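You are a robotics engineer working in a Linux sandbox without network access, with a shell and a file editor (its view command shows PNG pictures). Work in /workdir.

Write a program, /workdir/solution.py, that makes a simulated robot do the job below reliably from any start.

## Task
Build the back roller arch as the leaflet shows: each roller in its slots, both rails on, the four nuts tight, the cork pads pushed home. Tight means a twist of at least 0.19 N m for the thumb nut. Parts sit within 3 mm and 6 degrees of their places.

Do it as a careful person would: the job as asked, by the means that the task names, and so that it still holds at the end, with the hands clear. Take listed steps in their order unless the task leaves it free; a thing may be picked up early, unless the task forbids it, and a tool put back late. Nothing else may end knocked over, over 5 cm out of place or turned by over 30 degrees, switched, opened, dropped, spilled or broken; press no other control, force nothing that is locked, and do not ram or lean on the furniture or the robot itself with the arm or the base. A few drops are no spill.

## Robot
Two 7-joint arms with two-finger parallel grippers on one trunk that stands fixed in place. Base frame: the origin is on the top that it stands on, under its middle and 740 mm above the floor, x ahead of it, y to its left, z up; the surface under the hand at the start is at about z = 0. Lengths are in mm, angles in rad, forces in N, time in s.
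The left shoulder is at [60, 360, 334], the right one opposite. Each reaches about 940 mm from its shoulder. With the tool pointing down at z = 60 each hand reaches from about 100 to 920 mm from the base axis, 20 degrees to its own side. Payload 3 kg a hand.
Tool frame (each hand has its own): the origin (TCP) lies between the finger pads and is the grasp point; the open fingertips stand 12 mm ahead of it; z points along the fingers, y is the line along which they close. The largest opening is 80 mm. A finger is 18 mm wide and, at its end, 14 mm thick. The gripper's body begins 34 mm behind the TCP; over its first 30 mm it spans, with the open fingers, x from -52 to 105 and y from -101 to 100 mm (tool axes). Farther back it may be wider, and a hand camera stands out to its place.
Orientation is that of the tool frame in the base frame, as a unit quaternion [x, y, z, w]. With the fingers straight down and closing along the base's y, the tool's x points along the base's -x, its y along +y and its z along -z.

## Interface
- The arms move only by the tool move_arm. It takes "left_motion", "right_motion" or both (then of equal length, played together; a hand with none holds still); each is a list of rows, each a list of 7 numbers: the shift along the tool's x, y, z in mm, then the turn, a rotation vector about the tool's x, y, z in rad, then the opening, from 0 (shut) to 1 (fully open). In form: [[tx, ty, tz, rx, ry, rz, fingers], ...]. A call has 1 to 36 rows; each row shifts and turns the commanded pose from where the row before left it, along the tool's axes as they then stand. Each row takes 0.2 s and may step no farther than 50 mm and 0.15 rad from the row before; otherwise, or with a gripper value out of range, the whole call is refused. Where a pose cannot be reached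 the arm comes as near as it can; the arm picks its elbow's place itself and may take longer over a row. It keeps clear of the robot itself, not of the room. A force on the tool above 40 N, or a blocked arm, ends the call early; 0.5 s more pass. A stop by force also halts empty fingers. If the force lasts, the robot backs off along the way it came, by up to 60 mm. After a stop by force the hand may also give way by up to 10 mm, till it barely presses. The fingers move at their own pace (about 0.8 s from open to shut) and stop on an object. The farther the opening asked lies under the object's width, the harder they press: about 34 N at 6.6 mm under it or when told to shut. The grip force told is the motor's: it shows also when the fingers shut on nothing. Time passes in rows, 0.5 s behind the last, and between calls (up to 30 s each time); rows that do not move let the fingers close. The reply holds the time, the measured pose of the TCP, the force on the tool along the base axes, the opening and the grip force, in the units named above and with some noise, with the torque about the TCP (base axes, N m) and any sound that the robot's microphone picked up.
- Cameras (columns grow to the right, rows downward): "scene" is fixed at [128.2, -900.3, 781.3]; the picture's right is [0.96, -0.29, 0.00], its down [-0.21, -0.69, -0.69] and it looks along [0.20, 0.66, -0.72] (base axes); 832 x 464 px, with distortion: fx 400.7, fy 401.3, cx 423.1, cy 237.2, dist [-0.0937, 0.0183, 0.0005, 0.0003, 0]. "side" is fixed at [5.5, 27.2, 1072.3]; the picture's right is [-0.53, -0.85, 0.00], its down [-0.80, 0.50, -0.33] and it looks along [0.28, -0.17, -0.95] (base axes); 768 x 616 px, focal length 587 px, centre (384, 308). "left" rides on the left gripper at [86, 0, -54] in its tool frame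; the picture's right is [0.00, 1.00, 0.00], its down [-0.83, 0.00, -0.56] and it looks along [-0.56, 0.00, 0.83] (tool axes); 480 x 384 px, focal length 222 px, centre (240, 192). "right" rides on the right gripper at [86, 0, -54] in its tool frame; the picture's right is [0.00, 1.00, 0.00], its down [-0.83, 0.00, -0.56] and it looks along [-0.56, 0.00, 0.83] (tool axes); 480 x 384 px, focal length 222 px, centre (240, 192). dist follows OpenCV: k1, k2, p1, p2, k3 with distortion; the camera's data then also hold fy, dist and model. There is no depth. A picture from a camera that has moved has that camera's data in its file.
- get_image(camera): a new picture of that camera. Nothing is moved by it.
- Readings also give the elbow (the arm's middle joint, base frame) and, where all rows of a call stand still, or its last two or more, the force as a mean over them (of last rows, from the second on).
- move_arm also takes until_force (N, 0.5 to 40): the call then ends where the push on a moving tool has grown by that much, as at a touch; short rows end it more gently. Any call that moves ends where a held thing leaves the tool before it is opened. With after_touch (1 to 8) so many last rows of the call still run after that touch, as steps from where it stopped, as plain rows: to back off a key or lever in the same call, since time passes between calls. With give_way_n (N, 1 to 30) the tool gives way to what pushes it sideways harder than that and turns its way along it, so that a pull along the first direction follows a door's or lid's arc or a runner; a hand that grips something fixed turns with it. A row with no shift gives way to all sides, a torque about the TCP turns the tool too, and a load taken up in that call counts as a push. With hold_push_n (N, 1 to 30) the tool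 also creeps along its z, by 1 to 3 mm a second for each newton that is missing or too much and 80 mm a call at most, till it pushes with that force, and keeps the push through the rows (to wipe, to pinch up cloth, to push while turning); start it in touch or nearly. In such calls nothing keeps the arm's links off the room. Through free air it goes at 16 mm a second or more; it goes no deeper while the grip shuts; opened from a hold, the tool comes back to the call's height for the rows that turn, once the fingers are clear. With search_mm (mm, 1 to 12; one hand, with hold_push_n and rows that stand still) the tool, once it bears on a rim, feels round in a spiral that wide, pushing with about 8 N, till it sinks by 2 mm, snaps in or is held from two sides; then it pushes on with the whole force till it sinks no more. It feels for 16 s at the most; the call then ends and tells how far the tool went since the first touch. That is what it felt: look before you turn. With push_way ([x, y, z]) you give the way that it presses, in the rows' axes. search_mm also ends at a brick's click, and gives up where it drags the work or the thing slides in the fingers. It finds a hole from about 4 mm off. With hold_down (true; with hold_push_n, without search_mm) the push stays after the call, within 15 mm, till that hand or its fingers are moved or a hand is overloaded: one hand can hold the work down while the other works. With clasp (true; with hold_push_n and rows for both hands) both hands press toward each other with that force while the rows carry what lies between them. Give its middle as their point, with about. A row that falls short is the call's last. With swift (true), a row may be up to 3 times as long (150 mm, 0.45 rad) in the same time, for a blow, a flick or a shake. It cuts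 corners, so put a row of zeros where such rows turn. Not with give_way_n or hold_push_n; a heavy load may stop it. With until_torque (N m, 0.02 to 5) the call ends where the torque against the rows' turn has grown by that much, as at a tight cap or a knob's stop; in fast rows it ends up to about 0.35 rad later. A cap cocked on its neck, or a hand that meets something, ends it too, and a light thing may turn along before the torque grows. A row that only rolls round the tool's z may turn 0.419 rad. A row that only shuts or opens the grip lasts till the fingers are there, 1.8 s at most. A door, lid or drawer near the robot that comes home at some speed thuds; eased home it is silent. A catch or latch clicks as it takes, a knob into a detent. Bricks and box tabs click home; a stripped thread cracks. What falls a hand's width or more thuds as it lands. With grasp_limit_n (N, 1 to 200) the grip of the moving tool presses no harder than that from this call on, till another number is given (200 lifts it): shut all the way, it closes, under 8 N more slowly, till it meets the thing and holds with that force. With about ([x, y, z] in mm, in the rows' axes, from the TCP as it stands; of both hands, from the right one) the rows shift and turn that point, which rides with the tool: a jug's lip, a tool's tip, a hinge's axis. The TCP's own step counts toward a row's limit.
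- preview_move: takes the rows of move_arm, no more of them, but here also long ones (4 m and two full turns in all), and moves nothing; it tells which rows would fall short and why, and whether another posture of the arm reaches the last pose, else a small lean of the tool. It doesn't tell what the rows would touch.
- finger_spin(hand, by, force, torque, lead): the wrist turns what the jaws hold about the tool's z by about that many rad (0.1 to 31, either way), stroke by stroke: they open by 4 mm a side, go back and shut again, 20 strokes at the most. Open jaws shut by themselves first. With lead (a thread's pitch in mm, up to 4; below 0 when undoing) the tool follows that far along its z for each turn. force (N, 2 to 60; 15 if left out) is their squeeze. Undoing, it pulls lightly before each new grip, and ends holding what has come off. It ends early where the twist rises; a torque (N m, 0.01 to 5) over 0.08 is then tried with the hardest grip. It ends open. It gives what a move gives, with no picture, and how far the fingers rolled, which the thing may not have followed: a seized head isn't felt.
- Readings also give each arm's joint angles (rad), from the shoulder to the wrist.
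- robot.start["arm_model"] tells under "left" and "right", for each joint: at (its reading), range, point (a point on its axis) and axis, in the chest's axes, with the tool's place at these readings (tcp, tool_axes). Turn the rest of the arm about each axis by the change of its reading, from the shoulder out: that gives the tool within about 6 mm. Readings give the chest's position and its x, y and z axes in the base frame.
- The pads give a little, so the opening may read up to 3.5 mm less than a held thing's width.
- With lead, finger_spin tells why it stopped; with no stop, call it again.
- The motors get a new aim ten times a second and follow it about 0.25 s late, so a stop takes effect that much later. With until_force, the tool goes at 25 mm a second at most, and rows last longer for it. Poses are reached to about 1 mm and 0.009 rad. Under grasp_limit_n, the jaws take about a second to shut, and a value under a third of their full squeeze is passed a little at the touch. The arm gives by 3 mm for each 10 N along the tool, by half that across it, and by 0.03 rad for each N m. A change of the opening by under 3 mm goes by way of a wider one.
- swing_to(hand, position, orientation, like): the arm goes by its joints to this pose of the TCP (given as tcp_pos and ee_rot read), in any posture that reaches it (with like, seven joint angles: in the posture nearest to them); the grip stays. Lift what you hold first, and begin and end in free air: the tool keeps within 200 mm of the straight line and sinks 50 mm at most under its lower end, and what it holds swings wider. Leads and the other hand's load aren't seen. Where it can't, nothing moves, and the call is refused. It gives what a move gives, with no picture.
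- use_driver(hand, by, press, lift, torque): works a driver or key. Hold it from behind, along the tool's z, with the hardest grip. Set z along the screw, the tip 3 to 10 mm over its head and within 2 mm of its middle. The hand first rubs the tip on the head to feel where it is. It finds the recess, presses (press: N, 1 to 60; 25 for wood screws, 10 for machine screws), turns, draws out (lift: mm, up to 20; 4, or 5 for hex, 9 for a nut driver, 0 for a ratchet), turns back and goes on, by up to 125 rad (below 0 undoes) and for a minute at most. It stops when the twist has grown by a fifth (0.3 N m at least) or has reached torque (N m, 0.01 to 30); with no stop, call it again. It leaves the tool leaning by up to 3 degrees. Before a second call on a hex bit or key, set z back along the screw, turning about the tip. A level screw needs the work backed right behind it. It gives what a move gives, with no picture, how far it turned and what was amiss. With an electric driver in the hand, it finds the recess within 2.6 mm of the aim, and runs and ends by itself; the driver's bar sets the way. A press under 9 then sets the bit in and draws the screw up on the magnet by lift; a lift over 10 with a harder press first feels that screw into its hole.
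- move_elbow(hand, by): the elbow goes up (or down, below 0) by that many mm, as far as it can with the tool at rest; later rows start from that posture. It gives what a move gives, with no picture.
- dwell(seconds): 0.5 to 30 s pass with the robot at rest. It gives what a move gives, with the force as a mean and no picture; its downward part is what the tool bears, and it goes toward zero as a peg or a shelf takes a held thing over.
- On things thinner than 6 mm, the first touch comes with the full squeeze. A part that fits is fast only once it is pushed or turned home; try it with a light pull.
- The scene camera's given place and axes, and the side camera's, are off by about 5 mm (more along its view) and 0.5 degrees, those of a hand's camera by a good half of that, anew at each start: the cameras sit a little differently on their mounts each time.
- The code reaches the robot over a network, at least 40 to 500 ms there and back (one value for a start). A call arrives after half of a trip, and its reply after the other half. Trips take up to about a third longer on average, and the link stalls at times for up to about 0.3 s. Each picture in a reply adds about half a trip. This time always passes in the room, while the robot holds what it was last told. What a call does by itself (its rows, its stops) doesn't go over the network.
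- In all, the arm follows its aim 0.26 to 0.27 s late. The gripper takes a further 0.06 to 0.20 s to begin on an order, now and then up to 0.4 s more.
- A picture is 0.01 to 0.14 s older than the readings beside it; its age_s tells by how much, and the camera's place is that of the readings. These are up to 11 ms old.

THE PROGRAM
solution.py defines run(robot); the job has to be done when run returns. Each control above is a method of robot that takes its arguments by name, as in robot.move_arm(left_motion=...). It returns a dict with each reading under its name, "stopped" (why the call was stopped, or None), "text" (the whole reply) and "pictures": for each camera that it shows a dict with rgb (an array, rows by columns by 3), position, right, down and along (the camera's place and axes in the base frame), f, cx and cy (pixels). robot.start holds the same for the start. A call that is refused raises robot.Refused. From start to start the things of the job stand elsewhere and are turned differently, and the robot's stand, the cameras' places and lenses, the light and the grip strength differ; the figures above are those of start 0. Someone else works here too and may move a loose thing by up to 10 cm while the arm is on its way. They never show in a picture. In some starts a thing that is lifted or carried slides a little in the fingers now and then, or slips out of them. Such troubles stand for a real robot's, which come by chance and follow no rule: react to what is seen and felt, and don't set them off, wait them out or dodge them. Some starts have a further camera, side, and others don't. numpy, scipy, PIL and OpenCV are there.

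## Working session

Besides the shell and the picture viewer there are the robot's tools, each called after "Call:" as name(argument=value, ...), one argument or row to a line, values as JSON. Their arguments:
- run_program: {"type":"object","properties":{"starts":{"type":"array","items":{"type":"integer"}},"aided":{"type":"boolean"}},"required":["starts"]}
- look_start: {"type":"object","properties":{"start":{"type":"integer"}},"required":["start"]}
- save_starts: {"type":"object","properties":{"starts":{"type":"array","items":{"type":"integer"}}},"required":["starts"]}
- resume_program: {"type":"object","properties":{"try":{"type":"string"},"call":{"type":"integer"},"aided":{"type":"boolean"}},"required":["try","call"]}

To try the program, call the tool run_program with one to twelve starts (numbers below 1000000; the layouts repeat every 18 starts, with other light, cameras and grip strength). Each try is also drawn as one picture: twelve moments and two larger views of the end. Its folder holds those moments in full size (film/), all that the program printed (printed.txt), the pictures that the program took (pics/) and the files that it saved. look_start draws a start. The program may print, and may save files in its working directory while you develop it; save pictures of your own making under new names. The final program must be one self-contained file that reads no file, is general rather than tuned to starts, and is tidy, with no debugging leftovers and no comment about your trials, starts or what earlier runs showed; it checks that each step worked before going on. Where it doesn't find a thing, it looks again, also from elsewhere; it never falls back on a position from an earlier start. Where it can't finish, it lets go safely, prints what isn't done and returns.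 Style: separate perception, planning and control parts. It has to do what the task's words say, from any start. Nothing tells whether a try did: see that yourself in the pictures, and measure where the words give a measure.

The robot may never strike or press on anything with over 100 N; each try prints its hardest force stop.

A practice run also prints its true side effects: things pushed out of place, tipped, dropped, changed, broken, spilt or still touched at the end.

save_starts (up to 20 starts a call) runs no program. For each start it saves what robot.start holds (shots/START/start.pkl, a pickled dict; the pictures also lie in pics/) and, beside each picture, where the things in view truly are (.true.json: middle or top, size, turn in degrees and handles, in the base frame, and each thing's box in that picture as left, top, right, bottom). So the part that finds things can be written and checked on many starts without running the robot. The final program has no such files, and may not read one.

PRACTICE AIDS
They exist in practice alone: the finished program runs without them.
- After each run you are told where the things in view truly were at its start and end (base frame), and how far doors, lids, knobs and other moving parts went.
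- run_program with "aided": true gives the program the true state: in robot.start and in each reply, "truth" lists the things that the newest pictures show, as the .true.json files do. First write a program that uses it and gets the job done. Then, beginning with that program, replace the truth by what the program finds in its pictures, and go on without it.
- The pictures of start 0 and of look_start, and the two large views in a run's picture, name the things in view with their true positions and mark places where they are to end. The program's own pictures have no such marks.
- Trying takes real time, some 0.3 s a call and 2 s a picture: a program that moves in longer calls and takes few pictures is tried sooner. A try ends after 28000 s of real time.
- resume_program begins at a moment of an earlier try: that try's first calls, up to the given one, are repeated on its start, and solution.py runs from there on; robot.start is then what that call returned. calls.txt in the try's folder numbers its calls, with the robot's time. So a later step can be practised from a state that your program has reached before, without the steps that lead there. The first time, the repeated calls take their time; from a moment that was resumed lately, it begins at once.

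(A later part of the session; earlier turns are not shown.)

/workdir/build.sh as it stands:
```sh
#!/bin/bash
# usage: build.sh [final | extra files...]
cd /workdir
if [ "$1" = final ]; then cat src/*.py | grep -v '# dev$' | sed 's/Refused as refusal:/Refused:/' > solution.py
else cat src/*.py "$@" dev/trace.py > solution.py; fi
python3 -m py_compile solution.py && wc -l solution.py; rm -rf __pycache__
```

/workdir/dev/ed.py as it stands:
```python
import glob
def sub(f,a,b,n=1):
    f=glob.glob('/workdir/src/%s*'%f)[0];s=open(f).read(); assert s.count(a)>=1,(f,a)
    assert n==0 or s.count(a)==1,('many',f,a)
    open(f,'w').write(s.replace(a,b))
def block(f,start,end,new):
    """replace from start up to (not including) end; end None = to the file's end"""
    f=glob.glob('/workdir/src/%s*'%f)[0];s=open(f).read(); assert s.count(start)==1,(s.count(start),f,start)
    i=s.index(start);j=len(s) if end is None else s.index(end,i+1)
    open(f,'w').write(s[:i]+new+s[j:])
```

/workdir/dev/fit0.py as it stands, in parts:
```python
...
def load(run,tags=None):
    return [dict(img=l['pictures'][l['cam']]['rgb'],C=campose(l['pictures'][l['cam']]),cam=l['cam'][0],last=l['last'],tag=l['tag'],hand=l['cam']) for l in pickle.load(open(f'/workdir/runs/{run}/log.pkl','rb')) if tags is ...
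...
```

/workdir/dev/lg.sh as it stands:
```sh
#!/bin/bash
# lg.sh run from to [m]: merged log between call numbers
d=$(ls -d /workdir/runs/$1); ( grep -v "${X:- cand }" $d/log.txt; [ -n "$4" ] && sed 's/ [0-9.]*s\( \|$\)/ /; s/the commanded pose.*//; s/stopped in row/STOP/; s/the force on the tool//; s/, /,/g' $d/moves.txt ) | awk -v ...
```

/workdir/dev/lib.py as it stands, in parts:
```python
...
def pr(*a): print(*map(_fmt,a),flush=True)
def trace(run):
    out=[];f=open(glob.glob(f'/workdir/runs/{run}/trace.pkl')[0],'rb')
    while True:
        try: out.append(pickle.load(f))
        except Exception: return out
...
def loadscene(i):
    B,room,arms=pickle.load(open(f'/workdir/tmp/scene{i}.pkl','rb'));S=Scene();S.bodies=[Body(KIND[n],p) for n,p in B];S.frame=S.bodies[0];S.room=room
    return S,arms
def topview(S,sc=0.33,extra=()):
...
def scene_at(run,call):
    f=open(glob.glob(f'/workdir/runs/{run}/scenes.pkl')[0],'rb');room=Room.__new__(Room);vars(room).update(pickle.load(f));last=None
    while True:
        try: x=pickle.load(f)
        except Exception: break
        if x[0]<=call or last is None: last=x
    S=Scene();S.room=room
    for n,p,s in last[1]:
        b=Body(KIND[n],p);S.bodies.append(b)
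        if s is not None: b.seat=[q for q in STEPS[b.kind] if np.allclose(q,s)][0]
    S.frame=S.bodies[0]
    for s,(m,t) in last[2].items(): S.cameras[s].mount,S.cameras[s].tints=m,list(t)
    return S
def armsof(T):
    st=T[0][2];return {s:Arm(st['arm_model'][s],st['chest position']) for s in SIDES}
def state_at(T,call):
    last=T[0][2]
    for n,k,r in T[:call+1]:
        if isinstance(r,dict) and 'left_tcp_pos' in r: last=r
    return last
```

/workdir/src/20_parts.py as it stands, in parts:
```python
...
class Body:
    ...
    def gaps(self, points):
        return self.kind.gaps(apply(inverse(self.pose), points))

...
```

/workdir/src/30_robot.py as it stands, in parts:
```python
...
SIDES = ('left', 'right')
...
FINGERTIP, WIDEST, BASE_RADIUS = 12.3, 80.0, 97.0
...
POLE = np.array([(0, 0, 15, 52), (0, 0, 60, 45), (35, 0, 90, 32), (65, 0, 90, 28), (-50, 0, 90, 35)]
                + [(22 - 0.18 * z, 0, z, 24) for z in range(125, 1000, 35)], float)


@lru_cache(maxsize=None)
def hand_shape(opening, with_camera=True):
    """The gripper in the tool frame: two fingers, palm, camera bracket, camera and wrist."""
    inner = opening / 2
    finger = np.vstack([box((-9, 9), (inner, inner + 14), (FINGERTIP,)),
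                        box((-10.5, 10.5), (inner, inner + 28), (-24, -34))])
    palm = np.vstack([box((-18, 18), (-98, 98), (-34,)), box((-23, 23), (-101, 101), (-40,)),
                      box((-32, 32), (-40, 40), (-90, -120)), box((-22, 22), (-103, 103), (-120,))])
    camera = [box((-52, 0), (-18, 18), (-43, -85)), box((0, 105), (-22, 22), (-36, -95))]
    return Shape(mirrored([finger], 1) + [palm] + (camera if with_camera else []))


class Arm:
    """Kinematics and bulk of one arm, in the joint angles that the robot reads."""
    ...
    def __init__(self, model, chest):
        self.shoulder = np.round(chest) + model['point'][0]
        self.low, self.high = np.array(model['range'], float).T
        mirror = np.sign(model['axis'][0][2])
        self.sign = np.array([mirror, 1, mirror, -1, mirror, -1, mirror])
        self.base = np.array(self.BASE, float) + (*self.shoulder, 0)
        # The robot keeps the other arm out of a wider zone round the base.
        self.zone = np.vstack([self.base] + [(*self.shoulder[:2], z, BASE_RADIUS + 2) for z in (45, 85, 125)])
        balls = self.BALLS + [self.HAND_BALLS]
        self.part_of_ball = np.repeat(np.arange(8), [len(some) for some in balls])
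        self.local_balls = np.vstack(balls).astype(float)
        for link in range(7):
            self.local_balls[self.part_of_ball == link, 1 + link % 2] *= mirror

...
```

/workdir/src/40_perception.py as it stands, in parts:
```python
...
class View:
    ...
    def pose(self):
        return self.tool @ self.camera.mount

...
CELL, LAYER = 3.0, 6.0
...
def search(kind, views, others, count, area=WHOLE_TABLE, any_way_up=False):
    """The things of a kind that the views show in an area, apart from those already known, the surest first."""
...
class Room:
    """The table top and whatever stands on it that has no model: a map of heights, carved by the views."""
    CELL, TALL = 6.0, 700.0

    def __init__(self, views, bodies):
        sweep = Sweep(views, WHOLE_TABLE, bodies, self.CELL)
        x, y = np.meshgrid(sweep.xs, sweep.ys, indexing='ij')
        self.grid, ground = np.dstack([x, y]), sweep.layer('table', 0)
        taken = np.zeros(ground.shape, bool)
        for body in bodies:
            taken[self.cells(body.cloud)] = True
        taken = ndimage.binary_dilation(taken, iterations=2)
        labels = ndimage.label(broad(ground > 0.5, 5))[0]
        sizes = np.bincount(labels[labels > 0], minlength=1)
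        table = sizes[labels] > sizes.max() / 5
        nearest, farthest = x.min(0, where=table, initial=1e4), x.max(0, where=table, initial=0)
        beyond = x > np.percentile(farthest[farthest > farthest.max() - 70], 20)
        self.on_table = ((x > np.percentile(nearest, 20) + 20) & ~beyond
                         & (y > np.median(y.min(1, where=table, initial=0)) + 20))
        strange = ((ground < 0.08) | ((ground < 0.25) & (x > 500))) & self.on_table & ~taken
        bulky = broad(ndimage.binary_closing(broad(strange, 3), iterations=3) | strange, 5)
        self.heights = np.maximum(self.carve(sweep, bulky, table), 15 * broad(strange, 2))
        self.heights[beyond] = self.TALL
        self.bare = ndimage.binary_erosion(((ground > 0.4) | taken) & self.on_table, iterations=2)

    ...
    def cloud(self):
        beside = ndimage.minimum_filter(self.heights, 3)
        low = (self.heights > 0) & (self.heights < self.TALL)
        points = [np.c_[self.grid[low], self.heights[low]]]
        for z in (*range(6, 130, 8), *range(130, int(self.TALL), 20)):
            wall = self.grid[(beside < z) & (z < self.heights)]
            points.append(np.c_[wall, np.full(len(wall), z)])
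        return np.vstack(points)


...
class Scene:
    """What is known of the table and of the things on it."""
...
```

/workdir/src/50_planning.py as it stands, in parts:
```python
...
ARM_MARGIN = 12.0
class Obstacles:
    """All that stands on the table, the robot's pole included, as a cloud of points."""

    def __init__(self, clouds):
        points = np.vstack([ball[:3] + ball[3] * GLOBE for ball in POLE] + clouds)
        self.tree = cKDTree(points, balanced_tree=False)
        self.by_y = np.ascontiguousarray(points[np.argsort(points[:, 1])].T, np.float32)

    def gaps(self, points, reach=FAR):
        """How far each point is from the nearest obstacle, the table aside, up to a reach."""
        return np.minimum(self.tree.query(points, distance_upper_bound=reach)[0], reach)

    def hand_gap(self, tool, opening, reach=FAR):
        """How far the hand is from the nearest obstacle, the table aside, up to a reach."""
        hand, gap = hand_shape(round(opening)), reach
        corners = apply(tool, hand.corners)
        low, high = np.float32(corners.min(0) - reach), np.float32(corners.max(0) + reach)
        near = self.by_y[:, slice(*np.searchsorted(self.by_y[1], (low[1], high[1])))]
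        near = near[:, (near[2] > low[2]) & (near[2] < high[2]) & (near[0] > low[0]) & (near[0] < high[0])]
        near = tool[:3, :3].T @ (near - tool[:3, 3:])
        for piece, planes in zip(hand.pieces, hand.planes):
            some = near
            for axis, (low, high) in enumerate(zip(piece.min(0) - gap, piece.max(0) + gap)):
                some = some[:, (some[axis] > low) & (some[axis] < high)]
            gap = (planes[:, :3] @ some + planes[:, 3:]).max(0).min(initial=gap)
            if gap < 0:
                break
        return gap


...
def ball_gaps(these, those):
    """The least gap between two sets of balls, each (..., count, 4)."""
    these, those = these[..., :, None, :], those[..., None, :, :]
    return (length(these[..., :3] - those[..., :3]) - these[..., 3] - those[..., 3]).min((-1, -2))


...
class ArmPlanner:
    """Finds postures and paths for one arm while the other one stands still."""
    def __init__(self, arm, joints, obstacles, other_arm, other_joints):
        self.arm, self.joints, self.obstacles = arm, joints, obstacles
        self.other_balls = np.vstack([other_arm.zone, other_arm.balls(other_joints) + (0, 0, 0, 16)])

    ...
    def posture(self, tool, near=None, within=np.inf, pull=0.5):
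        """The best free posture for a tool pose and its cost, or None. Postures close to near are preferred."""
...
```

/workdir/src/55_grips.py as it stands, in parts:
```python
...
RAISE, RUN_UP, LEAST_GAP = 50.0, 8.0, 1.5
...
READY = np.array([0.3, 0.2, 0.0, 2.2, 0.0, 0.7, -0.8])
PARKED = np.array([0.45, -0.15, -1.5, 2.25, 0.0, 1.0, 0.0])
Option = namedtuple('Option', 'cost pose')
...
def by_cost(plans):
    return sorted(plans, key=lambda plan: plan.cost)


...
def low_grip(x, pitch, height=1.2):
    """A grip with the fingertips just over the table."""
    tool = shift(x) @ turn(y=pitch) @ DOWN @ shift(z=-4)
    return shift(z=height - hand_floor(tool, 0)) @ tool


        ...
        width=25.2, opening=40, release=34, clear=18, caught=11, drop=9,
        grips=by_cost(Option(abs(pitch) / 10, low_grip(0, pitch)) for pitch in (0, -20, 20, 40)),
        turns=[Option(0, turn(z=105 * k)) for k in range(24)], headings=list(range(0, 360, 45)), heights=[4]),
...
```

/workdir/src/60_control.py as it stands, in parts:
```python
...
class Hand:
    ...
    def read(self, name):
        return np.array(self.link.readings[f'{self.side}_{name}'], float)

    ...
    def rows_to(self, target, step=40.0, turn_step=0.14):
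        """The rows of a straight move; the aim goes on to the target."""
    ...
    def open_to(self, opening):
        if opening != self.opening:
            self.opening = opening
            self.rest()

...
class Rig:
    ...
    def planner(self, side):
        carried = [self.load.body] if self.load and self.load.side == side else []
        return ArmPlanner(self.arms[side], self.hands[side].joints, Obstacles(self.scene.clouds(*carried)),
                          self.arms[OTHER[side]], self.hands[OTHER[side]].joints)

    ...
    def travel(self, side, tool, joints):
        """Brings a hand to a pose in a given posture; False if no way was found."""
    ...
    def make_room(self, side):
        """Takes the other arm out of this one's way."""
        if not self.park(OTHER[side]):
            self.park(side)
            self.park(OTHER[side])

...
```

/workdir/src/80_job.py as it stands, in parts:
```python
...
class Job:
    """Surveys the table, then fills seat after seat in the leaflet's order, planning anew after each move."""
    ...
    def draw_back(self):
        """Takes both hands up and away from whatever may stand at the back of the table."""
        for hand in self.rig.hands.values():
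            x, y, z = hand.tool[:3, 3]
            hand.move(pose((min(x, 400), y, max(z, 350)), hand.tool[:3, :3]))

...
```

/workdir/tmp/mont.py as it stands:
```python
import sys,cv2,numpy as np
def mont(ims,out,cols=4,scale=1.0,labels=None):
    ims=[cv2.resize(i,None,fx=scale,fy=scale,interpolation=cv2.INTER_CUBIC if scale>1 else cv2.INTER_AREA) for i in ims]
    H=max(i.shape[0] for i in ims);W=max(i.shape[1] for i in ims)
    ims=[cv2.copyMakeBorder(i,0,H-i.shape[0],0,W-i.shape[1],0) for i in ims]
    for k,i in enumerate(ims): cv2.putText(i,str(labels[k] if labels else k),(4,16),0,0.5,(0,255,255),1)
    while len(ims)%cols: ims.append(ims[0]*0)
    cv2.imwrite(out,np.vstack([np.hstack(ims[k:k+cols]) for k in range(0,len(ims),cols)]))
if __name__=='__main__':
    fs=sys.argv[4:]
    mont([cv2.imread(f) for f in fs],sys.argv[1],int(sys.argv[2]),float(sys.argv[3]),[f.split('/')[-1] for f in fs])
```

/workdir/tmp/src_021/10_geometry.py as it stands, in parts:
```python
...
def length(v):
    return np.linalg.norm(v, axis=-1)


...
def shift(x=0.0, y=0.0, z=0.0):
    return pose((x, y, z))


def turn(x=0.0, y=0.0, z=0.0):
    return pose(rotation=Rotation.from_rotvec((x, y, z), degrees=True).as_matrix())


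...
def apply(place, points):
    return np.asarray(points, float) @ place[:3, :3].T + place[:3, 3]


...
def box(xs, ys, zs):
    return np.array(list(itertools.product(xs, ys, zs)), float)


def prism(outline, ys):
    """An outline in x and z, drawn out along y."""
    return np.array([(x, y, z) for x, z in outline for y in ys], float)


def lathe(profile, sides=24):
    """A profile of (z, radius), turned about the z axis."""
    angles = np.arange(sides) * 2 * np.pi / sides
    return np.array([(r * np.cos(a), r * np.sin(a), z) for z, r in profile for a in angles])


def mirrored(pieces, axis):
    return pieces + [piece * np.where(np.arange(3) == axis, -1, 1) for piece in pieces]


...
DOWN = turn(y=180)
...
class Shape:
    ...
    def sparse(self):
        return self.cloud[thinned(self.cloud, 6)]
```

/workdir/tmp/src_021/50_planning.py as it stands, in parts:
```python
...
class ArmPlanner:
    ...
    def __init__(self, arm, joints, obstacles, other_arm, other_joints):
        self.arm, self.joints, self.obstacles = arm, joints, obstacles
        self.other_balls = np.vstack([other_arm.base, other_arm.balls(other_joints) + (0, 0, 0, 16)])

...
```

```bash
cd /workdir/dev && cat > t38.py <<'E'
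from lib import *
import re
O=pickle.load(open('/workdir/runs/023_start1/probe.pkl','rb'))
print(O[0][-1][:600])
D={}
for s,p,y,z,q,tx in O:
    m=re.search(r'row (\d+): ([^;)]*)',tx)
    D[s,p,z,y]=(230-4*(int(m[1])-2),m[2]) if m else (0,'ok')
print({v[1] for v in D.values()})
for s in SIDES:
  for p in (-20,0,20,40):
    for z in (14,70):
        print(s[0],'%3d %2d'%(p,z),*['%4d%s'%(D[s,p,z,y][0],' ' if 'body' in D[s,p,z,y][1] else 'o' if 'other' in D[s,p,z,y][1] else '?') if (s,p,z,y) in D else '   - ' for y in range(0,360,30)])
pickle.dump(D,open('/workdir/tmp/probeD.pkl','wb'))
E
python3 t38.py
```

```text
left hand would fall short: row 15, 16, 17, 18, 19, 20, 21, 22, 23, 24, 25, 26, 27, 28, 29, 30, 31, 32, 33, 34, 35, 36 (row 15: the arm would meet the robot's body; short by 6.0 mm and 0.0 rad; no clear posture reaches the last pose from here)
{'joint 4 at its end (1 is at the shoulder', 'joint 4, 7 at its end (1 is at the shoulder', 'joint 4, 6 at its end (1 is at the shoulder', 'the arm would meet the other arm', "the arm would meet the robot's body"}
l -20 14  186   226   210   210   202   182   138   134   138   162   198   210 
l -20 70  186   226   210   206   202   182   138   134   138   162   198   206 
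l   0 14  178   210   198   182   202   194   162   154   154   178   202   194 
l   0 70  178   210   198   182   202   194   150   154   154   178   202   194 
l  20 14  166   178   174   162   198   206   202   194   186   202   206   182 
l  20 70  162   174   170   162   198   206   190   190o  182o  202   202   182 
l  40 14  142   142   142   146   194   214   230   230   230   226   202   166 
l  40 70  130   114   126   146   194   214   230   230o  230o  226   202   166 
r -20 14  234?    -   234?  234   206   182   158?  174?  174   162?  198   206 
r -20 70  230?    -   234?  230?  230?  206?  182?  194?  206   194?  226?  230?
r   0 14  178   210   198   178   202   234?  234?  234   154   182   202   194 
r   0 70  230?  230?  230?  230?  230?  230?  230?  230?  230?  230?  230?  230?
r  20 14  162   178   174   162?  198   210   182     -   234?  234   202   182 
r  20 70  182?  174?  178?  194?  226?  230?  230     -   234?  230?  230?  206?
r  40 14  142   142   142   142   194   222   222     -     -   222   202   166 
r  40 70  130   114   126   146   194   230   234     -     -   222   206?  166 
```

```bash
cd /workdir && cat > dev/probe.py <<'E'

def run(robot):
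    import pickle, re
    job = Job(robot); rig = job.rig; out = []; R = np.random.default_rng(1)
    job.draw_back()
    side = 'left'
    hand = rig.hands[side]; rig.make_room(side)
    def probe(rot, z, az, rs):
        u = turn(z=az)[:3, 0]; aim = hand.aim
        at = lambda r: pose(np.array((60, -360, z)) + r * u, rot)
        rows = hand.rows_to(pose(aim[:3, 3] + (30, 30, 0), rot), 1000, 10) + hand.rows_to(at(290), step=1000)
        for r in rs: rows += hand.rows_to(at(r), step=1000)
        hand.aim = aim
        tx = robot.r.preview_move(**{side + '_motion': rows})['text']
        m = re.search(r'row (\d+): ([^;)]*)', tx)
        return (rs[int(m[1]) - 3], m[2]) if m and int(m[1]) > 3 else (None, tx)
    for opening in (0, 40):
        hand.open_to(opening)
        for yaw in range(6, 360, 30):
            tool = shift(300, -190, 230) @ turn(z=yaw) @ DOWN
            P = rig.planner(side); c = P.posture(tool, pull=0)
            if not c or not rig.travel(side, tool, c[0]): continue
            n = 45 if yaw in (36, 216) else 22 if yaw in (6, 66, 186, 246) else 10
            for k in range(n):
                focus = k >= 10
                pitch = (R.uniform(35, 75) if yaw < 100 else R.uniform(-50, -10)) if focus else R.uniform(-30, 50)
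                z = R.uniform(10, 60) if focus else R.uniform(10, 200)
                az = R.uniform(20, 52) if focus else R.uniform(0, 90)
                rot = (turn(z=yaw + R.uniform(-15, 15)) @ turn(y=pitch) @ turn(x=0 if focus else R.uniform(-25, 25)) @ DOWN)[:3, :3]
                r, why = probe(rot, z, az, list(range(270, 60, -8)))
                if r: r, why = probe(rot, z, az, list(range(r + 12, r - 4, -1)))
                if r: out.append((opening, rot, z, az, r, why))
    pickle.dump(out, open('probe.pkl', 'wb'))
E
./build.sh dev/probe.py
```

```text
2334 solution.py
```

Call:
run_program(
  starts=[1],
  aided=true,
)

```text
start 1: the program ran to its end; ended at 318 s after 953 calls; force stops 0; side effects: none; picture: runs/024_start1/film.png
truly, at the start (base frame, mm): arch frame middle [350.0, -178.0, 37.0], turned -93.0 degrees; smooth roller middle [279.0, 110.0, 24.0], turned -83.0 degrees; ridged roller middle [273.0, 166.0, 24.0], turned -83.0 degrees; ball roller middle [295.0, -422.0, 24.0], turned -90.0 degrees; ridged roller middle [295.0, -477.0, 24.0], turned -90.0 degrees; ball roller middle [590.0, 173.0, 17.0], turned -16.0 degrees; ridged roller middle [295.0, -589.0, 24.0], turned -90.0 degrees; smooth roller middle [290.0, -681.0, 18.0], turned 116.0 degrees; curved rail middle [119.0, -40.0, 26.0], turned 76.0 degrees; cork pad middle [472.0, 126.0, 14.0], turned -116.0 degrees; curved rail middle [478.0, -166.0, 26.0], turned -93.0 degrees; cork pad middle [466.0, 242.0, 14.0], turned -87.0 degrees; thumb nut middle [439.0, -544.0, 8.0], turned -71.0 degrees; thumb nut middle [158.0, -288.0, 8.0], turned -61.0 degrees; thumb nut middle [411.0, -437.0, 8.0], turned -47.0 degrees; thumb nut middle [592.0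, -462.0, 8.0], turned 164.0 degrees
truly, at the end (base frame, mm): arch frame middle [350.0, -178.0, 37.0], turned -93.0 degrees; smooth roller middle [279.0, 110.0, 24.0], turned -83.0 degrees; ridged roller middle [273.0, 166.0, 24.0], turned -83.0 degrees; ball roller middle [295.0, -422.0, 24.0], turned -90.0 degrees; ridged roller middle [295.0, -477.0, 24.0], turned -90.0 degrees; ball roller middle [590.0, 173.0, 17.0], turned -16.0 degrees; ridged roller middle [295.0, -589.0, 24.0], turned -90.0 degrees; smooth roller middle [290.0, -681.0, 18.0], turned 116.0 degrees; curved rail middle [119.0, -40.0, 26.0], turned 76.0 degrees; cork pad middle [472.0, 126.0, 14.0], turned -116.0 degrees; curved rail middle [478.0, -166.0, 26.0], turned -93.0 degrees; cork pad middle [466.0, 242.0, 14.0], turned -87.0 degrees; thumb nut middle [439.0, -544.0, 8.0], turned -71.0 degrees; thumb nut middle [158.0, -288.0, 8.0], turned -61.0 degrees; thumb nut middle [411.0, -437.0, 8.0], turned -47.0 degrees; thumb nut middle [592.0, -462.0, 8.0], turned 164.0 degrees
```

```bash
cd /workdir/dev && cat > t39.py <<'E'
from lib import *
from scipy.optimize import least_squares
O=pickle.load(open('/workdir/runs/024_start1/probe.pkl','rb'))
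print(len(O),{w:sum(o[5]==w for o in O) for w in {o[5] for o in O}})
B=[(op,pose(np.array((0,0,z))+(r+.5)*turn(z=az)[:3,0],rot),az) for op,rot,z,az,r,w in O if 'body' in w]
im=np.zeros((900,900,3),np.uint8)
C=[]
for op,T,az in B:
    c=apply(T,hand_shape(op).sparse);C.append(np.c_[length(c[:,:2]),c[:,2]])
    q=(C[-1]*3).astype(int);q=q[(q>0).all(1)&(q<900).all(1)];im[899-q[:,1],q[:,0]]=255
for k in range(0,300,50): im[:,k*3]=(0,0,255);im[899-k*3]=(0,0,255)
cv2.imwrite('/workdir/tmp/m.png',im[:,:500])
def sd(p,c):
    R,H,m=p;d=np.c_[c[:,0]-R+m,c[:,1]-H+m];return length(np.maximum(d,0))+np.minimum(d.max(1),0)-m
s=least_squares(lambda p:[sd(p,c).min() for c in C],(100,170,40),loss='cauchy',f_scale=2);print(s.x,np.percentile(s.fun,(0,5,25,50,75,95,100)))
from collections import defaultdict
G=defaultdict(list)
for (op,T,az),c,e in zip(B,C,s.fun):
    p=hand_shape(op).sparse[sd(s.x,c).argmin()];k='fing%d'%op if p[2]>-33 else 'cam' if p[0]>60 else 'back' if p[0]<-40 else 'palm'
    G[k,'lo' if p[2]>-65 else 'hi'].append(e)
for k in sorted(G): print(k,len(G[k]),np.percentile(G[k],(0,25,50,75,100)))
E
python3 t39.py
```

```text
427 {'the arm would meet the other arm': 88, 'joint 2, 5 at its end (1 is at the shoulder': 1, 'the arm is stretched': 1, "the arm would meet the robot's body": 337}
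[100.71 129.11 -55.47] [-25.97 -14.95  -5.28  -0.24   0.93   8.76  37.99]
('back', 'hi') 2 [-0.57  6.12 12.82 19.51 26.21]
('back', 'lo') 78 [-0.82 -0.18  0.24  0.77 11.76]
('cam', 'hi') 7 [-14.24  -9.9   -7.7   -6.86   2.33]
('cam', 'lo') 76 [-20.11 -13.46  -8.98  -2.41   4.13]
('fing0', 'lo') 38 [-21.96   0.17   0.93   1.58  21.01]
('fing40', 'lo') 55 [-25.97  -1.04   1.01   1.77  20.2 ]
('palm', 'hi') 18 [-15.26  -7.42  -2.92   0.72  37.99]
('palm', 'lo') 63 [-7.95 -5.19 -2.1   0.58 16.26]
```

View /workdir/tmp/m.png

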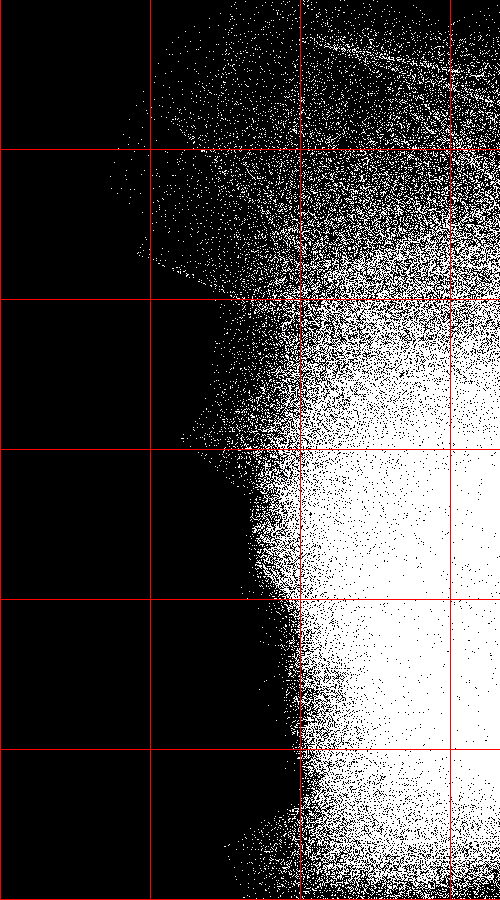

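```bash
cd /workdir/dev && cat >> t39.py <<'E'
g=np.mgrid[-60:112:1.,-24:25:2.,-110:-30:1.].reshape(3,-1).T;ims=[]
for H in (125,135,145):
    keep=np.ones(len(g),bool)
    for op,T,az in B:
        c=apply(T,g);keep&=~((length(c[:,:2])<100.5)&(c[:,2]>35)&(c[:,2]<H))
    im=np.zeros((80,172,3),np.uint8);inside=hand_shape(0).gaps(g)<=0
    for ch,m in ((0,keep&(g[:,1]==0)),(1,keep&(abs(g[:,1])==20)),(2,inside&(g[:,1]==0))): im[(g[m,2]+110).astype(int),(g[m,0]+60).astype(int),ch]=255
    ims.append(cv2.resize(im,None,fx=3,fy=3,interpolation=0))
cv2.imwrite('/workdir/tmp/m.png',np.vstack(ims))
# highest and lowest contact of well known parts
for (op,T,az) in B:
    p=hand_shape(op).corners;p=p[(p[:,2]>-33)|(p[:,0]<-40)];c=apply(T,p);r=length(c[:,:2])
    if (r<98).any(): print(c[r<98,2].min().round(),c[r<98,2].max().round(),end=' | ')
for (op,T,az),c in zip(B,C):
    e=sd((101,140,0),c[c[:,1]>33]).min()
    if e>4: pr(op,T,az,e)
E
python3 t39.py | tail -n +11
```

```text
157.0 201.0 | 19.0 19.0 | 12.0 12.0 | 5.0 22.0 | 5.0 21.0 | 9.0 26.0 | 0.0 17.0 | 30.0 30.0 | 21.0 21.0 | 10.0 10.0 | 11.0 11.0 | 16.0 16.0 | 152.0 167.0 | -1.0 15.0 | 155.0 159.0 | 12.0 12.0 | 1.0 18.0 | 19.0 19.0 | 4.0 20.0 | 7.0 23.0 | 22.0 22.0 | 24.0 24.0 | -4.0 9.0 | 29.0 29.0 | 153.0 257.0 | 221.0 230.0 | 23.0 23.0 | 12.0 12.0 | 9.0 9.0 | -2.0 11.0 | 26.0 26.0 | 0 <84.4 63.2 167.3|7.5 3.9 -23.6> 36.83 11.59
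0 <43.4 109.2 160.3|38.9 32.0 20.9> 68.33 7.96
0 <114.1 52.2 98.7|89.6 35.1 22.4> 24.59 5.04
0 <24.0 114.0 148.0|82.5 49.3 9.1> 78.12 4.24
0 <52.2 106.4 154.9|132.7 47.1 15.3> 63.85 4.09
0 <17.5 226.8 18.9|-92.8 30.6 -1.1> 85.58 37.71
0 <151.4 126.9 127.7|-67.1 44.6 -6.4> 39.96 6.71
40 <63.1 117.7 149.9|15.5 14.4 -11.1> 61.81 6.80
40 <79.0 63.7 163.7|14.0 44.0 -13.3> 38.89 7.21
40 <101.3 33.0 160.0|21.5 44.5 6.9> 18.04 5.61
40 <103.5 87.4 138.6|100.4 29.6 22.2> 40.19 4.07
40 <117.8 20.4 163.9|-144.1 -11.1 1.4> 9.81 11.92
40 <96.0 60.5 164.1|-145.3 -29.3 -17.0> 32.24 8.15
40 <70.2 137.6 106.0|-117.2 1.2 -16.9> 62.96 4.33
40 <26.7 209.8 20.4|-103.4 26.2 -18.1> 82.75 25.92
40 <185.5 19.4 108.8|-63.8 -19.7 -9.4> 5.96 7.75
40 <130.7 72.6 103.2|-66.9 24.9 -22.7> 29.04 7.74
```

View /workdir/tmp/m.png

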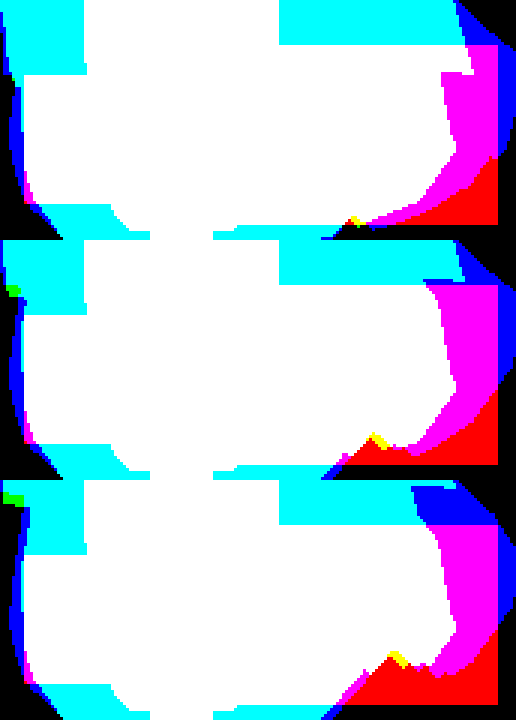

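```bash
cd /workdir/dev && python3 - <<'E'
from ed import *
sub('30',"""box((0, 105), (-22, 22), (-36, -95))]""","""
              prism([(0, -36), (76, -36), (105, -58), (105, -95), (0, -95)], (-22, 22))]""")
sub('30',"(-43, -85)), \n","(-43, -85)),\n")
sub('30',"""        # The robot keeps the other arm out of a wider zone round the base.
        self.zone = np.vstack([self.base] + [(*self.shoulder[:2], z, BASE_RADIUS + 2) for z in (45, 85, 125)])
""","")
sub('30',"""range(125, 1000, 35)], float)
""","""range(125, 1000, 35)], float)
# The robot keeps its hands out of a collar round each arm's foot.
COLLAR = lathe([(z, 102) for z in range(32, 141, 6)] + [(140, r) for r in (94, 86, 78, 70)], 120) + (60, 360, 0)
""")
sub('50','''"""All that stands on the table, the robot's pole included, as a cloud of points."""''','''"""All that stands on the table, the robot's pole and feet included, as a cloud of points."""''')
sub('50',"for ball in POLE] + clouds)","for ball in POLE] + mirrored([COLLAR], 1) + clouds)")
sub('50',"other_arm.zone","other_arm.base")
sub('55',"""by_cost(Option(abs(pitch) / 10, low_grip(0, pitch)) for pitch in (0, -20, 20, 40)),""",
"""by_cost(Option(abs(pitch) / 10, low_grip(pitch / 8, pitch)) for pitch in (0, -20, 20, -31, 40, 50)),""")
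sub('40',"""    CELL, TALL = 6.0, 700.0
""","""    CELL, TALL, SILL = 6.0, 700.0, 28.0
""")
sub('40',"""            wall = self.grid[(beside < z) & (z < self.heights)]
            points.append(np.c_[wall, np.full(len(wall), z)])
""","""            faces = (beside < z) & (z < self.heights)
            jutting = self.grid[faces & self.beyond & (z > 90)] - (self.SILL, 0)
            points += [np.c_[wall, np.full(len(wall), z)] for wall in (self.grid[faces], jutting)]
""")
sub('40',"        beyond = x > np","        self.beyond = x > np")
sub('40',"& ~beyond","& ~self.beyond")
sub('40',"self.heights[beyond]","self.heights[self.beyond]")
sub('40','''a map of heights, carved by the views."""''','''a map of heights, carved by the views.

    Beyond the table's far edge there is taken to be a wall, from which a sill may jut out.
    """''')
s=open('lib.py').read()
s=s.replace("S.frame=S.bodies[0];S.room=room\n","S.frame=S.bodies[0];S.room=room;vars(room).pop('cloud',None);vars(room).setdefault('beyond',room.grid[...,0]>735)\n").replace("    S=Scene();S.room=room\n","    S=Scene();S.room=room;vars(room).setdefault('beyond',room.grid[...,0]>735)\n")
open('lib.py','w').write(s)
E
cat > t40.py <<'E'
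from lib import *
O=pickle.load(open('/workdir/runs/024_start1/probe.pkl','rb'));arms=armsof(trace('024_start1'))
Ob=Obstacles([]);P=ArmPlanner(arms['left'],READY,Ob,arms['right'],PARKED);HB=np.array(Arm.HAND_BALLS,float)
for key in ('body','other'):
    E=[]
    for op,rot,z,az,r,w in O:
        if key in w:
            T=pose(np.array((60,-360,z))+r*turn(z=az)[:3,0],rot)
            a,b=Ob.hand_gap(T,op)-LEAST_GAP,ball_gaps(np.c_[apply(T,HB[:,:3]),HB[:,3]],P.other_balls)-ARM_MARGIN
            E.append(min(a,b))
            if E[-1]>0: pr(key,op,T,a,b)
    print(key,np.percentile(E,(0,10,50,90,100)))
E
python3 t40.py
```

```text
body 0 <151.9 -279.7 54.3|-1.6 68.1 0.0> 0.15 7.68
body 0 <225.9 -251.9 95.2|24.3 -0.8 -14.8> 4.69 17.35
body 0 <184.4 -291.5 45.9|25.0 40.8 -0.0> 0.41 17.28
body 0 <165.7 -253.6 50.4|48.5 36.3 0.0> 1.53 16.88
body 0 <173.7 -308.0 98.7|89.6 35.1 22.4> 1.27 8.23
body 0 <77.5 -133.7 18.9|-92.8 30.6 -1.1> 28.50 62.01
body 0 <211.0 -233.5 127.7|-67.1 44.6 -6.4> 5.02 5.90
body 40 <163.1 -272.9 138.6|100.4 29.6 22.2> 1.04 6.51
body 40 <192.8 -335.9 86.4|158.0 -14.0 11.1> 0.26 23.11
body 40 <251.3 -344.2 18.0|153.4 18.1 -2.6> 0.65 29.11
body 40 <153.6 -146.6 40.1|-139.2 43.2 10.9> 0.95 37.79
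body 40 <155.6 -299.7 164.1|-145.3 -29.3 -17.0> 5.57 14.16
body 40 <133.1 -267.4 55.8|-136.4 -43.4 0.0> 0.33 16.96
body 40 <130.0 -222.8 106.0|-117.2 1.2 -16.9> 1.17 32.32
body 40 <86.6 -150.7 20.4|-103.4 26.2 -18.1> 16.63 59.21
body [-38.66  -8.42  -2.42  -0.67  28.5 ]
other 0 <144.1 -120.3 106.2|29.9 -19.4 13.4> 28.14 65.55
other 0 <286.6 -346.3 126.6|83.8 -16.4 -14.5> 9.71 9.71
other 0 <169.7 -163.6 145.8|-167.4 42.2 3.7> 26.10 9.43
other 0 <236.4 -181.4 82.9|-161.1 39.7 -13.4> 28.50 72.11
other 0 <217.3 -304.1 164.7|-144.1 16.4 -20.1> 28.50 18.47
other 0 <250.7 -324.5 80.6|-143.3 16.4 15.0> 6.30 42.87
other 0 <278.7 -217.5 195.8|-151.5 41.3 -19.5> 28.50 70.92
other 0 <189.7 -309.9 163.3|-133.5 4.9 10.6> 19.27 3.90
other 0 <94.7 -240.9 130.0|-131.0 -13.9 -16.9> 1.65 10.35
other 0 <291.9 -266.6 157.4|-150.2 35.8 22.9> 28.50 71.32
other 0 <137.4 -165.9 148.0|-107.8 10.9 19.3> 28.50 54.82
other 0 <220.3 -265.6 140.7|-101.2 7.7 18.0> 3.30 1.09
other 0 <189.7 -134.7 191.2|-89.8 49.9 6.4> 28.50 30.47
other 40 <302.4 -332.3 183.0|130.8 33.7 -22.3> 28.50 19.08
other 40 <229.5 -177.6 158.2|157.2 44.1 -17.8> 25.83 19.04
other 40 <194.0 -327.1 188.6|-162.4 6.6 -9.2> 28.50 12.01
other 40 <182.1 -189.1 170.1|-167.4 29.8 6.6> 28.50 17.88
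other 40 <234.6 -264.5 49.6|-172.2 18.7 -14.1> 9.22 54.57
other 40 <150.8 -236.8 191.0|-138.4 9.1 -3.0> 28.50 7.34
other 40 <263.3 -281.4 189.4|-110.7 36.5 -6.1> 28.50 14.56
other 40 <107.1 -132.8 127.9|-118.8 16.2 -0.3> 28.50 73.45
other 40 <98.2 -244.1 134.0|-110.1 -7.9 -1.5> 7.34 13.89
other 40 <118.3 -167.6 124.5|-108.5 25.7 -15.2> 28.50 29.33
other 40 <84.5 -145.4 160.2|-94.2 10.6 19.3> 28.50 40.48
other [-47.64 -33.39 -20.81  21.8   28.5 ]
```

```bash
cd /workdir && sed -i 's/(z, 102) for z/(z, 103) for z/' src/30_robot.py && S='s/M \[[^]]*\] //; s/out of reach,approached as far as the arm can//'; f(){ echo "== $1"; W=260 X=" cand \|nudged\|fit frame" dev/lg.sh 022_start$1 $2 $3 m | grep -v "move_ . 1 .*gap [0-9.]* $" | sed "$S" | cut -c1-190; }; f 79 278 286; f 80 296 305; f 80 318 322;  f 80 337 340; f 83 235 241;  f 79 358 361; f 79 438 441; grep "passed its" runs/022_start80/moves.txt | cut -c1-150
```

```text
== 79
#278 swing r 0 <456.8 -310.6 239.6|0.1 15.1 -0.1> F [-0.4,-0.4,0.3] gap 0.0 
#279 swing r 0 <468.7 -308.9 91.0|0.2 15.2 -0.1> F [-0.2,0.2,0.8] gap 0.0 
#281 fit rail<464.7 -180.4 0.0|-90.0> [0.66 0.06] sup 0.54 s 0.27 ERR [-0.3 -0.4 0. ]
#283 move_ r 11 <467.7 -309.2 40.8|0.2 15.1 -0.1> F [-0.5,0.0,-0.1] gap 0.0 
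#284 move_ r 26 <468.2 -239.2 41.0|0.2 15.1 -0.1> F [0.2,-0.4,0.8] gap 0.0 STOP 16 (right hand): changed by as much as was asked; 
#286 move_ r 4 <467.6 -241.2 92.1|0.2 15.1 -0.1> F [0.3,0.6,0.2] gap 0.0 
#286 lost rail<464.7 -118.1 0.0|-90.0>
#286 SETBACK a rail could not be pushed
== 80
#297 swing r 0 <459.6 -368.2 239.6|-0.7 10.0 12.2> F [-0.5,0.2,0.2] gap 0.0 
#298 swing r 0 <468.4 -296.7 94.4|-0.1 15.0 15.1> F [-0.1,-0.6,-0.1] gap 0.0 
#300 fit rail<465.2 -179.9 0.0|-90.0> [0.54 0.07] sup 0.68 s 0.17 ERR [0.2 0.1 0. ]
#302 move_ r 11 <468.5 -294.8 45.0|-0.1 14.9 15.1> F [-0.4,0.5,0.4] gap 0.0 
#303 move_ r 36 <468.0 -258.5 45.4|-0.1 15.0 15.1> F [0.9,-0.7,-0.2] gap 0.0 STOP 9 (right hand): changed by as much as was asked; 
#305 move_ r 4 <468.2 -261.9 94.7|-0.1 14.9 15.1> F [0.2,1.1,-0.3] gap 0.0 
#305 lost rail<465.2 -150.5 0.0|-90.0>
#305 SETBACK a rail could not be pushed
== 80
#319 move_ r 11 <468.5 -282.1 40.9|0.4 15.2 0.0> F [0.6,0.4,-0.3] gap 0.0 
#320 move_ r 36 <467.9 -236.9 40.5|0.4 15.2 0.0> F [0.6,-0.2,-0.8] gap 0.0 STOP 11 (right hand): changed by as much as was asked; 
#322 move_ r 4 <468.3 -239.5 90.9|0.4 15.1 0.0> F [-0.1,0.3,0.0] gap 0.0 
#322 lost rail<464.2 -115.8 0.0|-89.8>
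#322 SETBACK a rail could not be pushed
== 80
#337 move_ r 10 <467.5 -241.9 40.7|0.3 15.1 -0.2> F [0.1,-0.2,-0.1] gap 0.0 
#338 move_ r 30 <465.8 -103.6 41.8|0.3 15.1 -0.2> F [0.5,0.2,-0.4] gap 0.0 STOP 30 (right hand): changed by as much as was asked; 
#340 move_ r 4 <467.8 -106.1 91.1|0.3 14.9 -0.2> F [-0.5,-0.3,-1.1] gap 0.0 
#340 lost rail<463.0 17.5 0.0|-89.6>
#340 SETBACK a rail could not be pushed
== 83
#236 fit rail<457.8 -430.0 0.0|-90.3> [0.26 0.05] sup 0.84 s 0.26 ERR [-0.2 -0. 0. ]
#238 move_ r 11 <461.6 -300.5 41.1|-0.2 15.1 0.3> F [-0.2,0.5,0.1] gap 0.3 
#239 move_ r 36 <460.8 -402.0 41.2|-0.3 15.1 0.2> F [-1.2,0.3,0.8] gap 0.3 STOP 23 (right hand): changed by as much as was asked; 
#241 move_ r 4 <461.1 -398.1 92.0|-0.2 15.1 0.3> F [-0.1,0.0,-0.5] gap 0.3 
#241 lost rail<457.3 -523.9 0.0|-90.3>
#241 SETBACK a rail could not be pushed
== 79
#358 move_ r 6 <563.0 -503.4 13.8|0.2 -0.1 -0.1> F [-0.2,0.4,0.2] gap 40.3 
#361 move_ r 7 <563.9 -502.9 73.7|0.2 -0.1 -0.1> F [0.5,-0.6,-0.5] gap 40.0 
#361 lost nut<563.0 -502.9 0.0|0.1>
#361 SETBACK a nut could not be gripped
== 79
#439 swing r 0 <439.8 -234.3 240.3|112.4 -1.4 0.2> F [-0.9,0.0,0.1] gap 40.2 
#440 swing r 0 <240.4 -658.6 157.7|-3.0 -6.8 26.8> F [0.1,0.6,-0.4] gap 40.2 
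#441 swing r 0 <616.6 -443.7 72.8|103.6 0.1 0.5> F [-2.8,2.1,-0.9] gap 40.2 stopped (right hand): passed its limit at 40 N (the readings are from after the stop); 
#441 SETBACK an arm was stopped on its way
862 #473 move_ r 13 <410.5 -12.6 58.4|121.0 0.0 -0.0> F [-2.0, -2.5, 0.4] M [0.03, 0.02, 0.04] gap 24.2 2.7s stopped in row 6 (right hand): the force 
```

```bash
cd /workdir && S='s/out of reach,approached as far as the arm can//'; f(){ echo "== $1"; W=260 X=" cand \|fit frame" dev/lg.sh 022_start$1 $2 $3 $4 | sed "$S" | cut -c1-170; }; f 79 355 360 m; f 80 466 477 m; f 79 185 192; f 76 285 316
```

```text
== 79
#355 fit nut<563.0 -502.9 0.0|2.3> [0.79 2.20] sup 0.48 s 0.18 ERR [-0. -0.9 -0.5]
#356 move_ r 2 <562.7 -502.8 57.5|0.2 0.0 -0.1> F [-0.5,0.2,-0.3] M [0.0,-0.03,0.02] gap 40.3 
#357 move_ r 6 <563.2 -502.7 33.7|0.2 0.0 -0.1> F [0.4,-0.4,0.0] M [0.01,0.0,-0.01] gap 40.3 
#358 move_ r 6 <563.0 -503.4 13.8|0.2 -0.1 -0.1> F [-0.2,0.4,0.2] M [0.03,-0.02,-0.02] gap 40.3 
#359 move_ r 1 <563.0 -503.5 13.9|0.2 -0.1 -0.1> F [0.5,0.0,0.8] M [-0.01,0.02,0.01] gap 0.0 
#360 move_ r 1 <563.0 -503.5 13.8|0.2 -0.1 -0.1> F [-0.7,-0.3,0.4] M [0.03,0.0,0.04] gap 40.0 
== 80
#466 move_ r 1 <411.4 -8.0 56.4|-38.6 0.3 0.2> F [0.2,0.7,-0.4] M [0.0,-0.02,0.01] gap 33.9 
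#467 move_ r 15 <411.7 -12.2 59.0|-168.4 -0.0 0.3> F [0.7,1.3,0.2] M [0.0,0.01,-0.01] gap 33.9 
#468 move_ r 1 <411.7 -11.9 59.3|-168.5 -0.0 0.3> F [-0.7,-0.4,0.3] M [-0.03,-0.01,0.04] gap 24.6 
#469 move_ r 13 <411.1 -13.9 58.8|-37.9 -0.2 -0.3> F [-1.8,-6.9,0.1] M [0.03,-0.08,0.0] gap 24.6 
#470 move_ r 1 <411.1 -13.9 58.8|-37.9 -0.2 -0.3> F [0.0,-0.3,-0.3] M [0.02,0.0,-0.01] gap 33.5 
#471 move_ r 15 <411.2 -8.5 58.5|-168.7 0.3 0.0> F [-0.2,0.0,0.3] M [-0.04,0.0,0.02] gap 33.5 
#472 move_ r 1 <410.8 -10.7 58.4|-168.9 0.2 0.0> F [0.8,-5.0,1.8] M [-0.04,0.04,0.07] gap 24.3 
#473 move_ r 13 <410.5 -12.6 58.4|121.0> F [-2.0,-2.5,0.4] M [0.03,0.02,0.04] gap 24.2 STOP 6 (right hand): passed its limit at 40 N (the readings are from after the stop
#474 move_ r 1 <410.6 -12.6 58.3|121.0 -0.1 0.1> F [0.3,0.2,-0.5] M [-0.02,0.0,0.01] gap 34.4 
#475 move_ r 6 <410.5 -11.2 57.8|-169.0 -0.0 0.3> F [0.3,-0.1,0.5] M [0.0,-0.02,0.02] gap 34.4 
#476 move_ r 1 <410.3 -10.3 57.9|-169.1 -0.0 0.3> F [0.1,2.2,0.8] M [-0.02,0.01,-0.02] gap 25.3 
#477 move_ r 13 <409.9 -12.5 57.4|109.0 0.1 0.1> F [-1.4,-0.6,1.8] M [-0.02,-0.03,-0.01] gap 24.7 STOP 6 (right hand): the torque grew by the amount asked; 
== 79
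#190 nudged 0.43 0.52
#190 fit smooth<347.4 -53.2 141.2|179.9 -5.8 16.2> [1.68 6.14] sup 0.52 s 2.61 ERR [-0.6 -0.2 2.2] yaw -1.1 tilt 23
#190 SETBACK the frame or the part in the fingers has shifted
#190 PLAN smooth<347.4 -53.2 141.2|179.9 -5.8 16.2> right None -> [-120. 0.] <347.4 -54.6 36.5|-0.7 5.6 -16.0> 6.86
== 76
#290 found rail<481.3 15.1 0.0|-90.4> 0.89 0.21 ERR [0.3 0.1 0. ]
#290 PLAN rail<481.3 15.1 0.0|-90.4> left <480.2 37.1 53.8|-90.4 -0.0 11.0> -> [ 0. 66.] <285.3 -67.5 95.8|-94.2 -0.0 11.0> 8.23
#294 fit rail<481.0 15.4 0.0|-90.4> [0.39 0.06] sup 0.67 s 0.55 ERR [0. 0.4 0. ]
#304 fit rail<285.1 -88.9 145.9|-94.2 0.9 0.1> [3.53 0.99] sup 0.68 s 2.07 ERR [-1.9 0.7 1.9] yaw -0.2 tilt 6
#313 fit rail<289.9 -91.2 64.1|-94.4 -0.6 6.0> [5.64 6.24] sup 0.71 s 0.81 ERR [ 0.2 0.3 -0. ] yaw -0.4 tilt 6
#314 SETBACK a rail would not go onto its seat
#314 PLAN rail<289.9 -91.2 64.1|-94.4 -0.6 6.0> left None -> [ 0. 66.] <286.2 -67.1 93.8|-94.0 -0.5 4.6> 6.93
```

```bash
cd /workdir/dev && cat > t41.py <<'E'
from lib import *
T=trace(sys.argv[1]);a,b=int(sys.argv[2]),int(sys.argv[3]);h=sys.argv[4]
tp=lambda r: pose(r[h+'_tcp_pos'],Rotation.from_quat(r[h+'_ee_rot']).as_matrix())
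cmd=tp(state_at(T,a))
for i in range(a+1,b):
    n,k,r=T[i]
    if n!='move_arm': continue
    rows=np.array(k[h+'_motion']);c0=cmd
    for w in rows: cmd=cmd@pose(w[:3],Rotation.from_rotvec(w[3:6]).as_matrix())
    if len(rows)>1: pr(i,len(rows),'cmd d',(cmd-c0)[:3,3].round(1),'tool',tp(r)[:3,3],'err',(tp(r)-cmd)[:3,3].round(1),r[h+'_force'],r[h+'_finger_gap'],np.round(r[h+'_joint angles'],2) if i>b-12 else '')
E
python3 t41.py 022_start80 432 474 right
```

```text
433 13 cmd d [-0.  -0.  -0.6] tool [412.1  -6.7  56.2] err [ 0.1  2.9 -0.6] [0.50 4.80 -0.30] 24.80 
435 15 cmd d [-0.9 -5.   1.4] tool [410.5 -13.1  59.5] err [-0.6  1.5  1.3] [0.40 0.30 -0.50] 34.00 
437 13 cmd d [-0.  -0.  -0.6] tool [410.2 -16.4  58.9] err [-0.9 -1.8  1.3] [-2.30 -7.50 1.10] 25.10 
439 15 cmd d [ 1.1  4.8 -1.4] tool [412.2  -8.4  58.3] err [0.  1.4 2.1] [0.40 -0.20 0.30] 33.70 
441 13 cmd d [ 0.  -0.  -0.6] tool [410.8  -7.6  56.6] err [-1.4  2.2  1.1] [1.40 3.60 -0.50] 25.30 
443 15 cmd d [ 0.  -4.   0.7] tool [410.9 -11.9  58.3] err [-1.3  2.   2.1] [0.00 0.30 0.50] 34.00 
445 13 cmd d [-0.  -0.  -0.6] tool [411.2 -14.7  57.3] err [-1.  -0.8  1.7] [-2.60 -6.80 -0.20] 25.00 
447 15 cmd d [0.1 3.1 0.2] tool [411.4  -9.1  59.2] err [-0.9  1.7  3.4] [0.20 0.30 0.20] 33.90 
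449 13 cmd d [-0.   0.  -0.6] tool [412.7  -8.   57.6] err [0.4 2.8 2.4] [2.30 5.70 -0.30] 24.90 
451 15 cmd d [-1.4 -3.7  0. ] tool [409.3 -13.3  58.8] err [-1.5  1.2  3.6] [0.20 0.10 0.90] 33.90 
453 13 cmd d [-0.  -0.  -0.6] tool [408.7 -15.9  58.2] err [-2.1 -1.4  3.7] [-2.30 -7.50 0.50] 25.20 
455 15 cmd d [ 2.7  4.4 -0.6] tool [412.9  -9.2  58.5] err [-0.6  0.9  4.5] [0.00 -1.20 -0.30] 33.70 
457 13 cmd d [ 0.   0.  -0.6] tool [412.5  -7.2  57. ] err [-1.   2.9  3.7] [2.00 5.40 0.10] 25.10 
459 15 cmd d [-1.1 -4.4  0.6] tool [411.9 -12.5  58.8] err [-0.5  2.   4.8] [0.30 -0.30 -0.50] 34.10 
461 13 cmd d [-0.  -0.  -0.6] tool [411.5 -16.5  58.1] err [-0.9 -2.   4.8] [-0.90 -8.50 -0.30] 24.70 
463 15 cmd d [-0.2  4.9 -0.6] tool [411.8  -8.5  58.6] err [-0.4  1.1  5.9] [0.60 -0.50 -0.40] 33.80 [ 0.22  0.45  0.49  2.37 -0.52  0.42 -2.18]
465 13 cmd d [-0.  -0.  -0.6] tool [411.4  -8.   56.6] err [-0.8  1.6  4.5] [2.50 4.30 -0.80] 24.60 [ 1.08  0.41 -0.25  2.38  0.29  0.37  1.24]
467 15 cmd d [-0.1 -3.6  1.1] tool [411.7 -12.2  59. ] err [-0.4  1.   5.8] [0.70 1.30 0.20] 33.90 [ 0.23  0.44  0.48  2.37 -0.52  0.42 -2.19]
469 13 cmd d [-0.  -0.  -0.6] tool [411.1 -13.9  58.8] err [-1.  -0.7  6.2] [-1.80 -6.90 0.10] 24.60 [ 1.08  0.4  -0.26  2.4   0.26  0.38  1.25]
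471 15 cmd d [ 0.1  2.3 -1.3] tool [411.2  -8.5  58.5] err [-1.   2.5  7.2] [-0.20 0.00 0.30] 33.50 [ 0.23  0.45  0.49  2.37 -0.53  0.42 -2.17]
473 13 cmd d [-0.  -0.  -0.6] tool [410.5 -12.6  58.4] err [-1.7 -1.6  7.8] [-2.00 -2.50 0.40] 24.20 [ 0.46  0.4   0.28  2.4  -0.3   0.37 -1.12]
```

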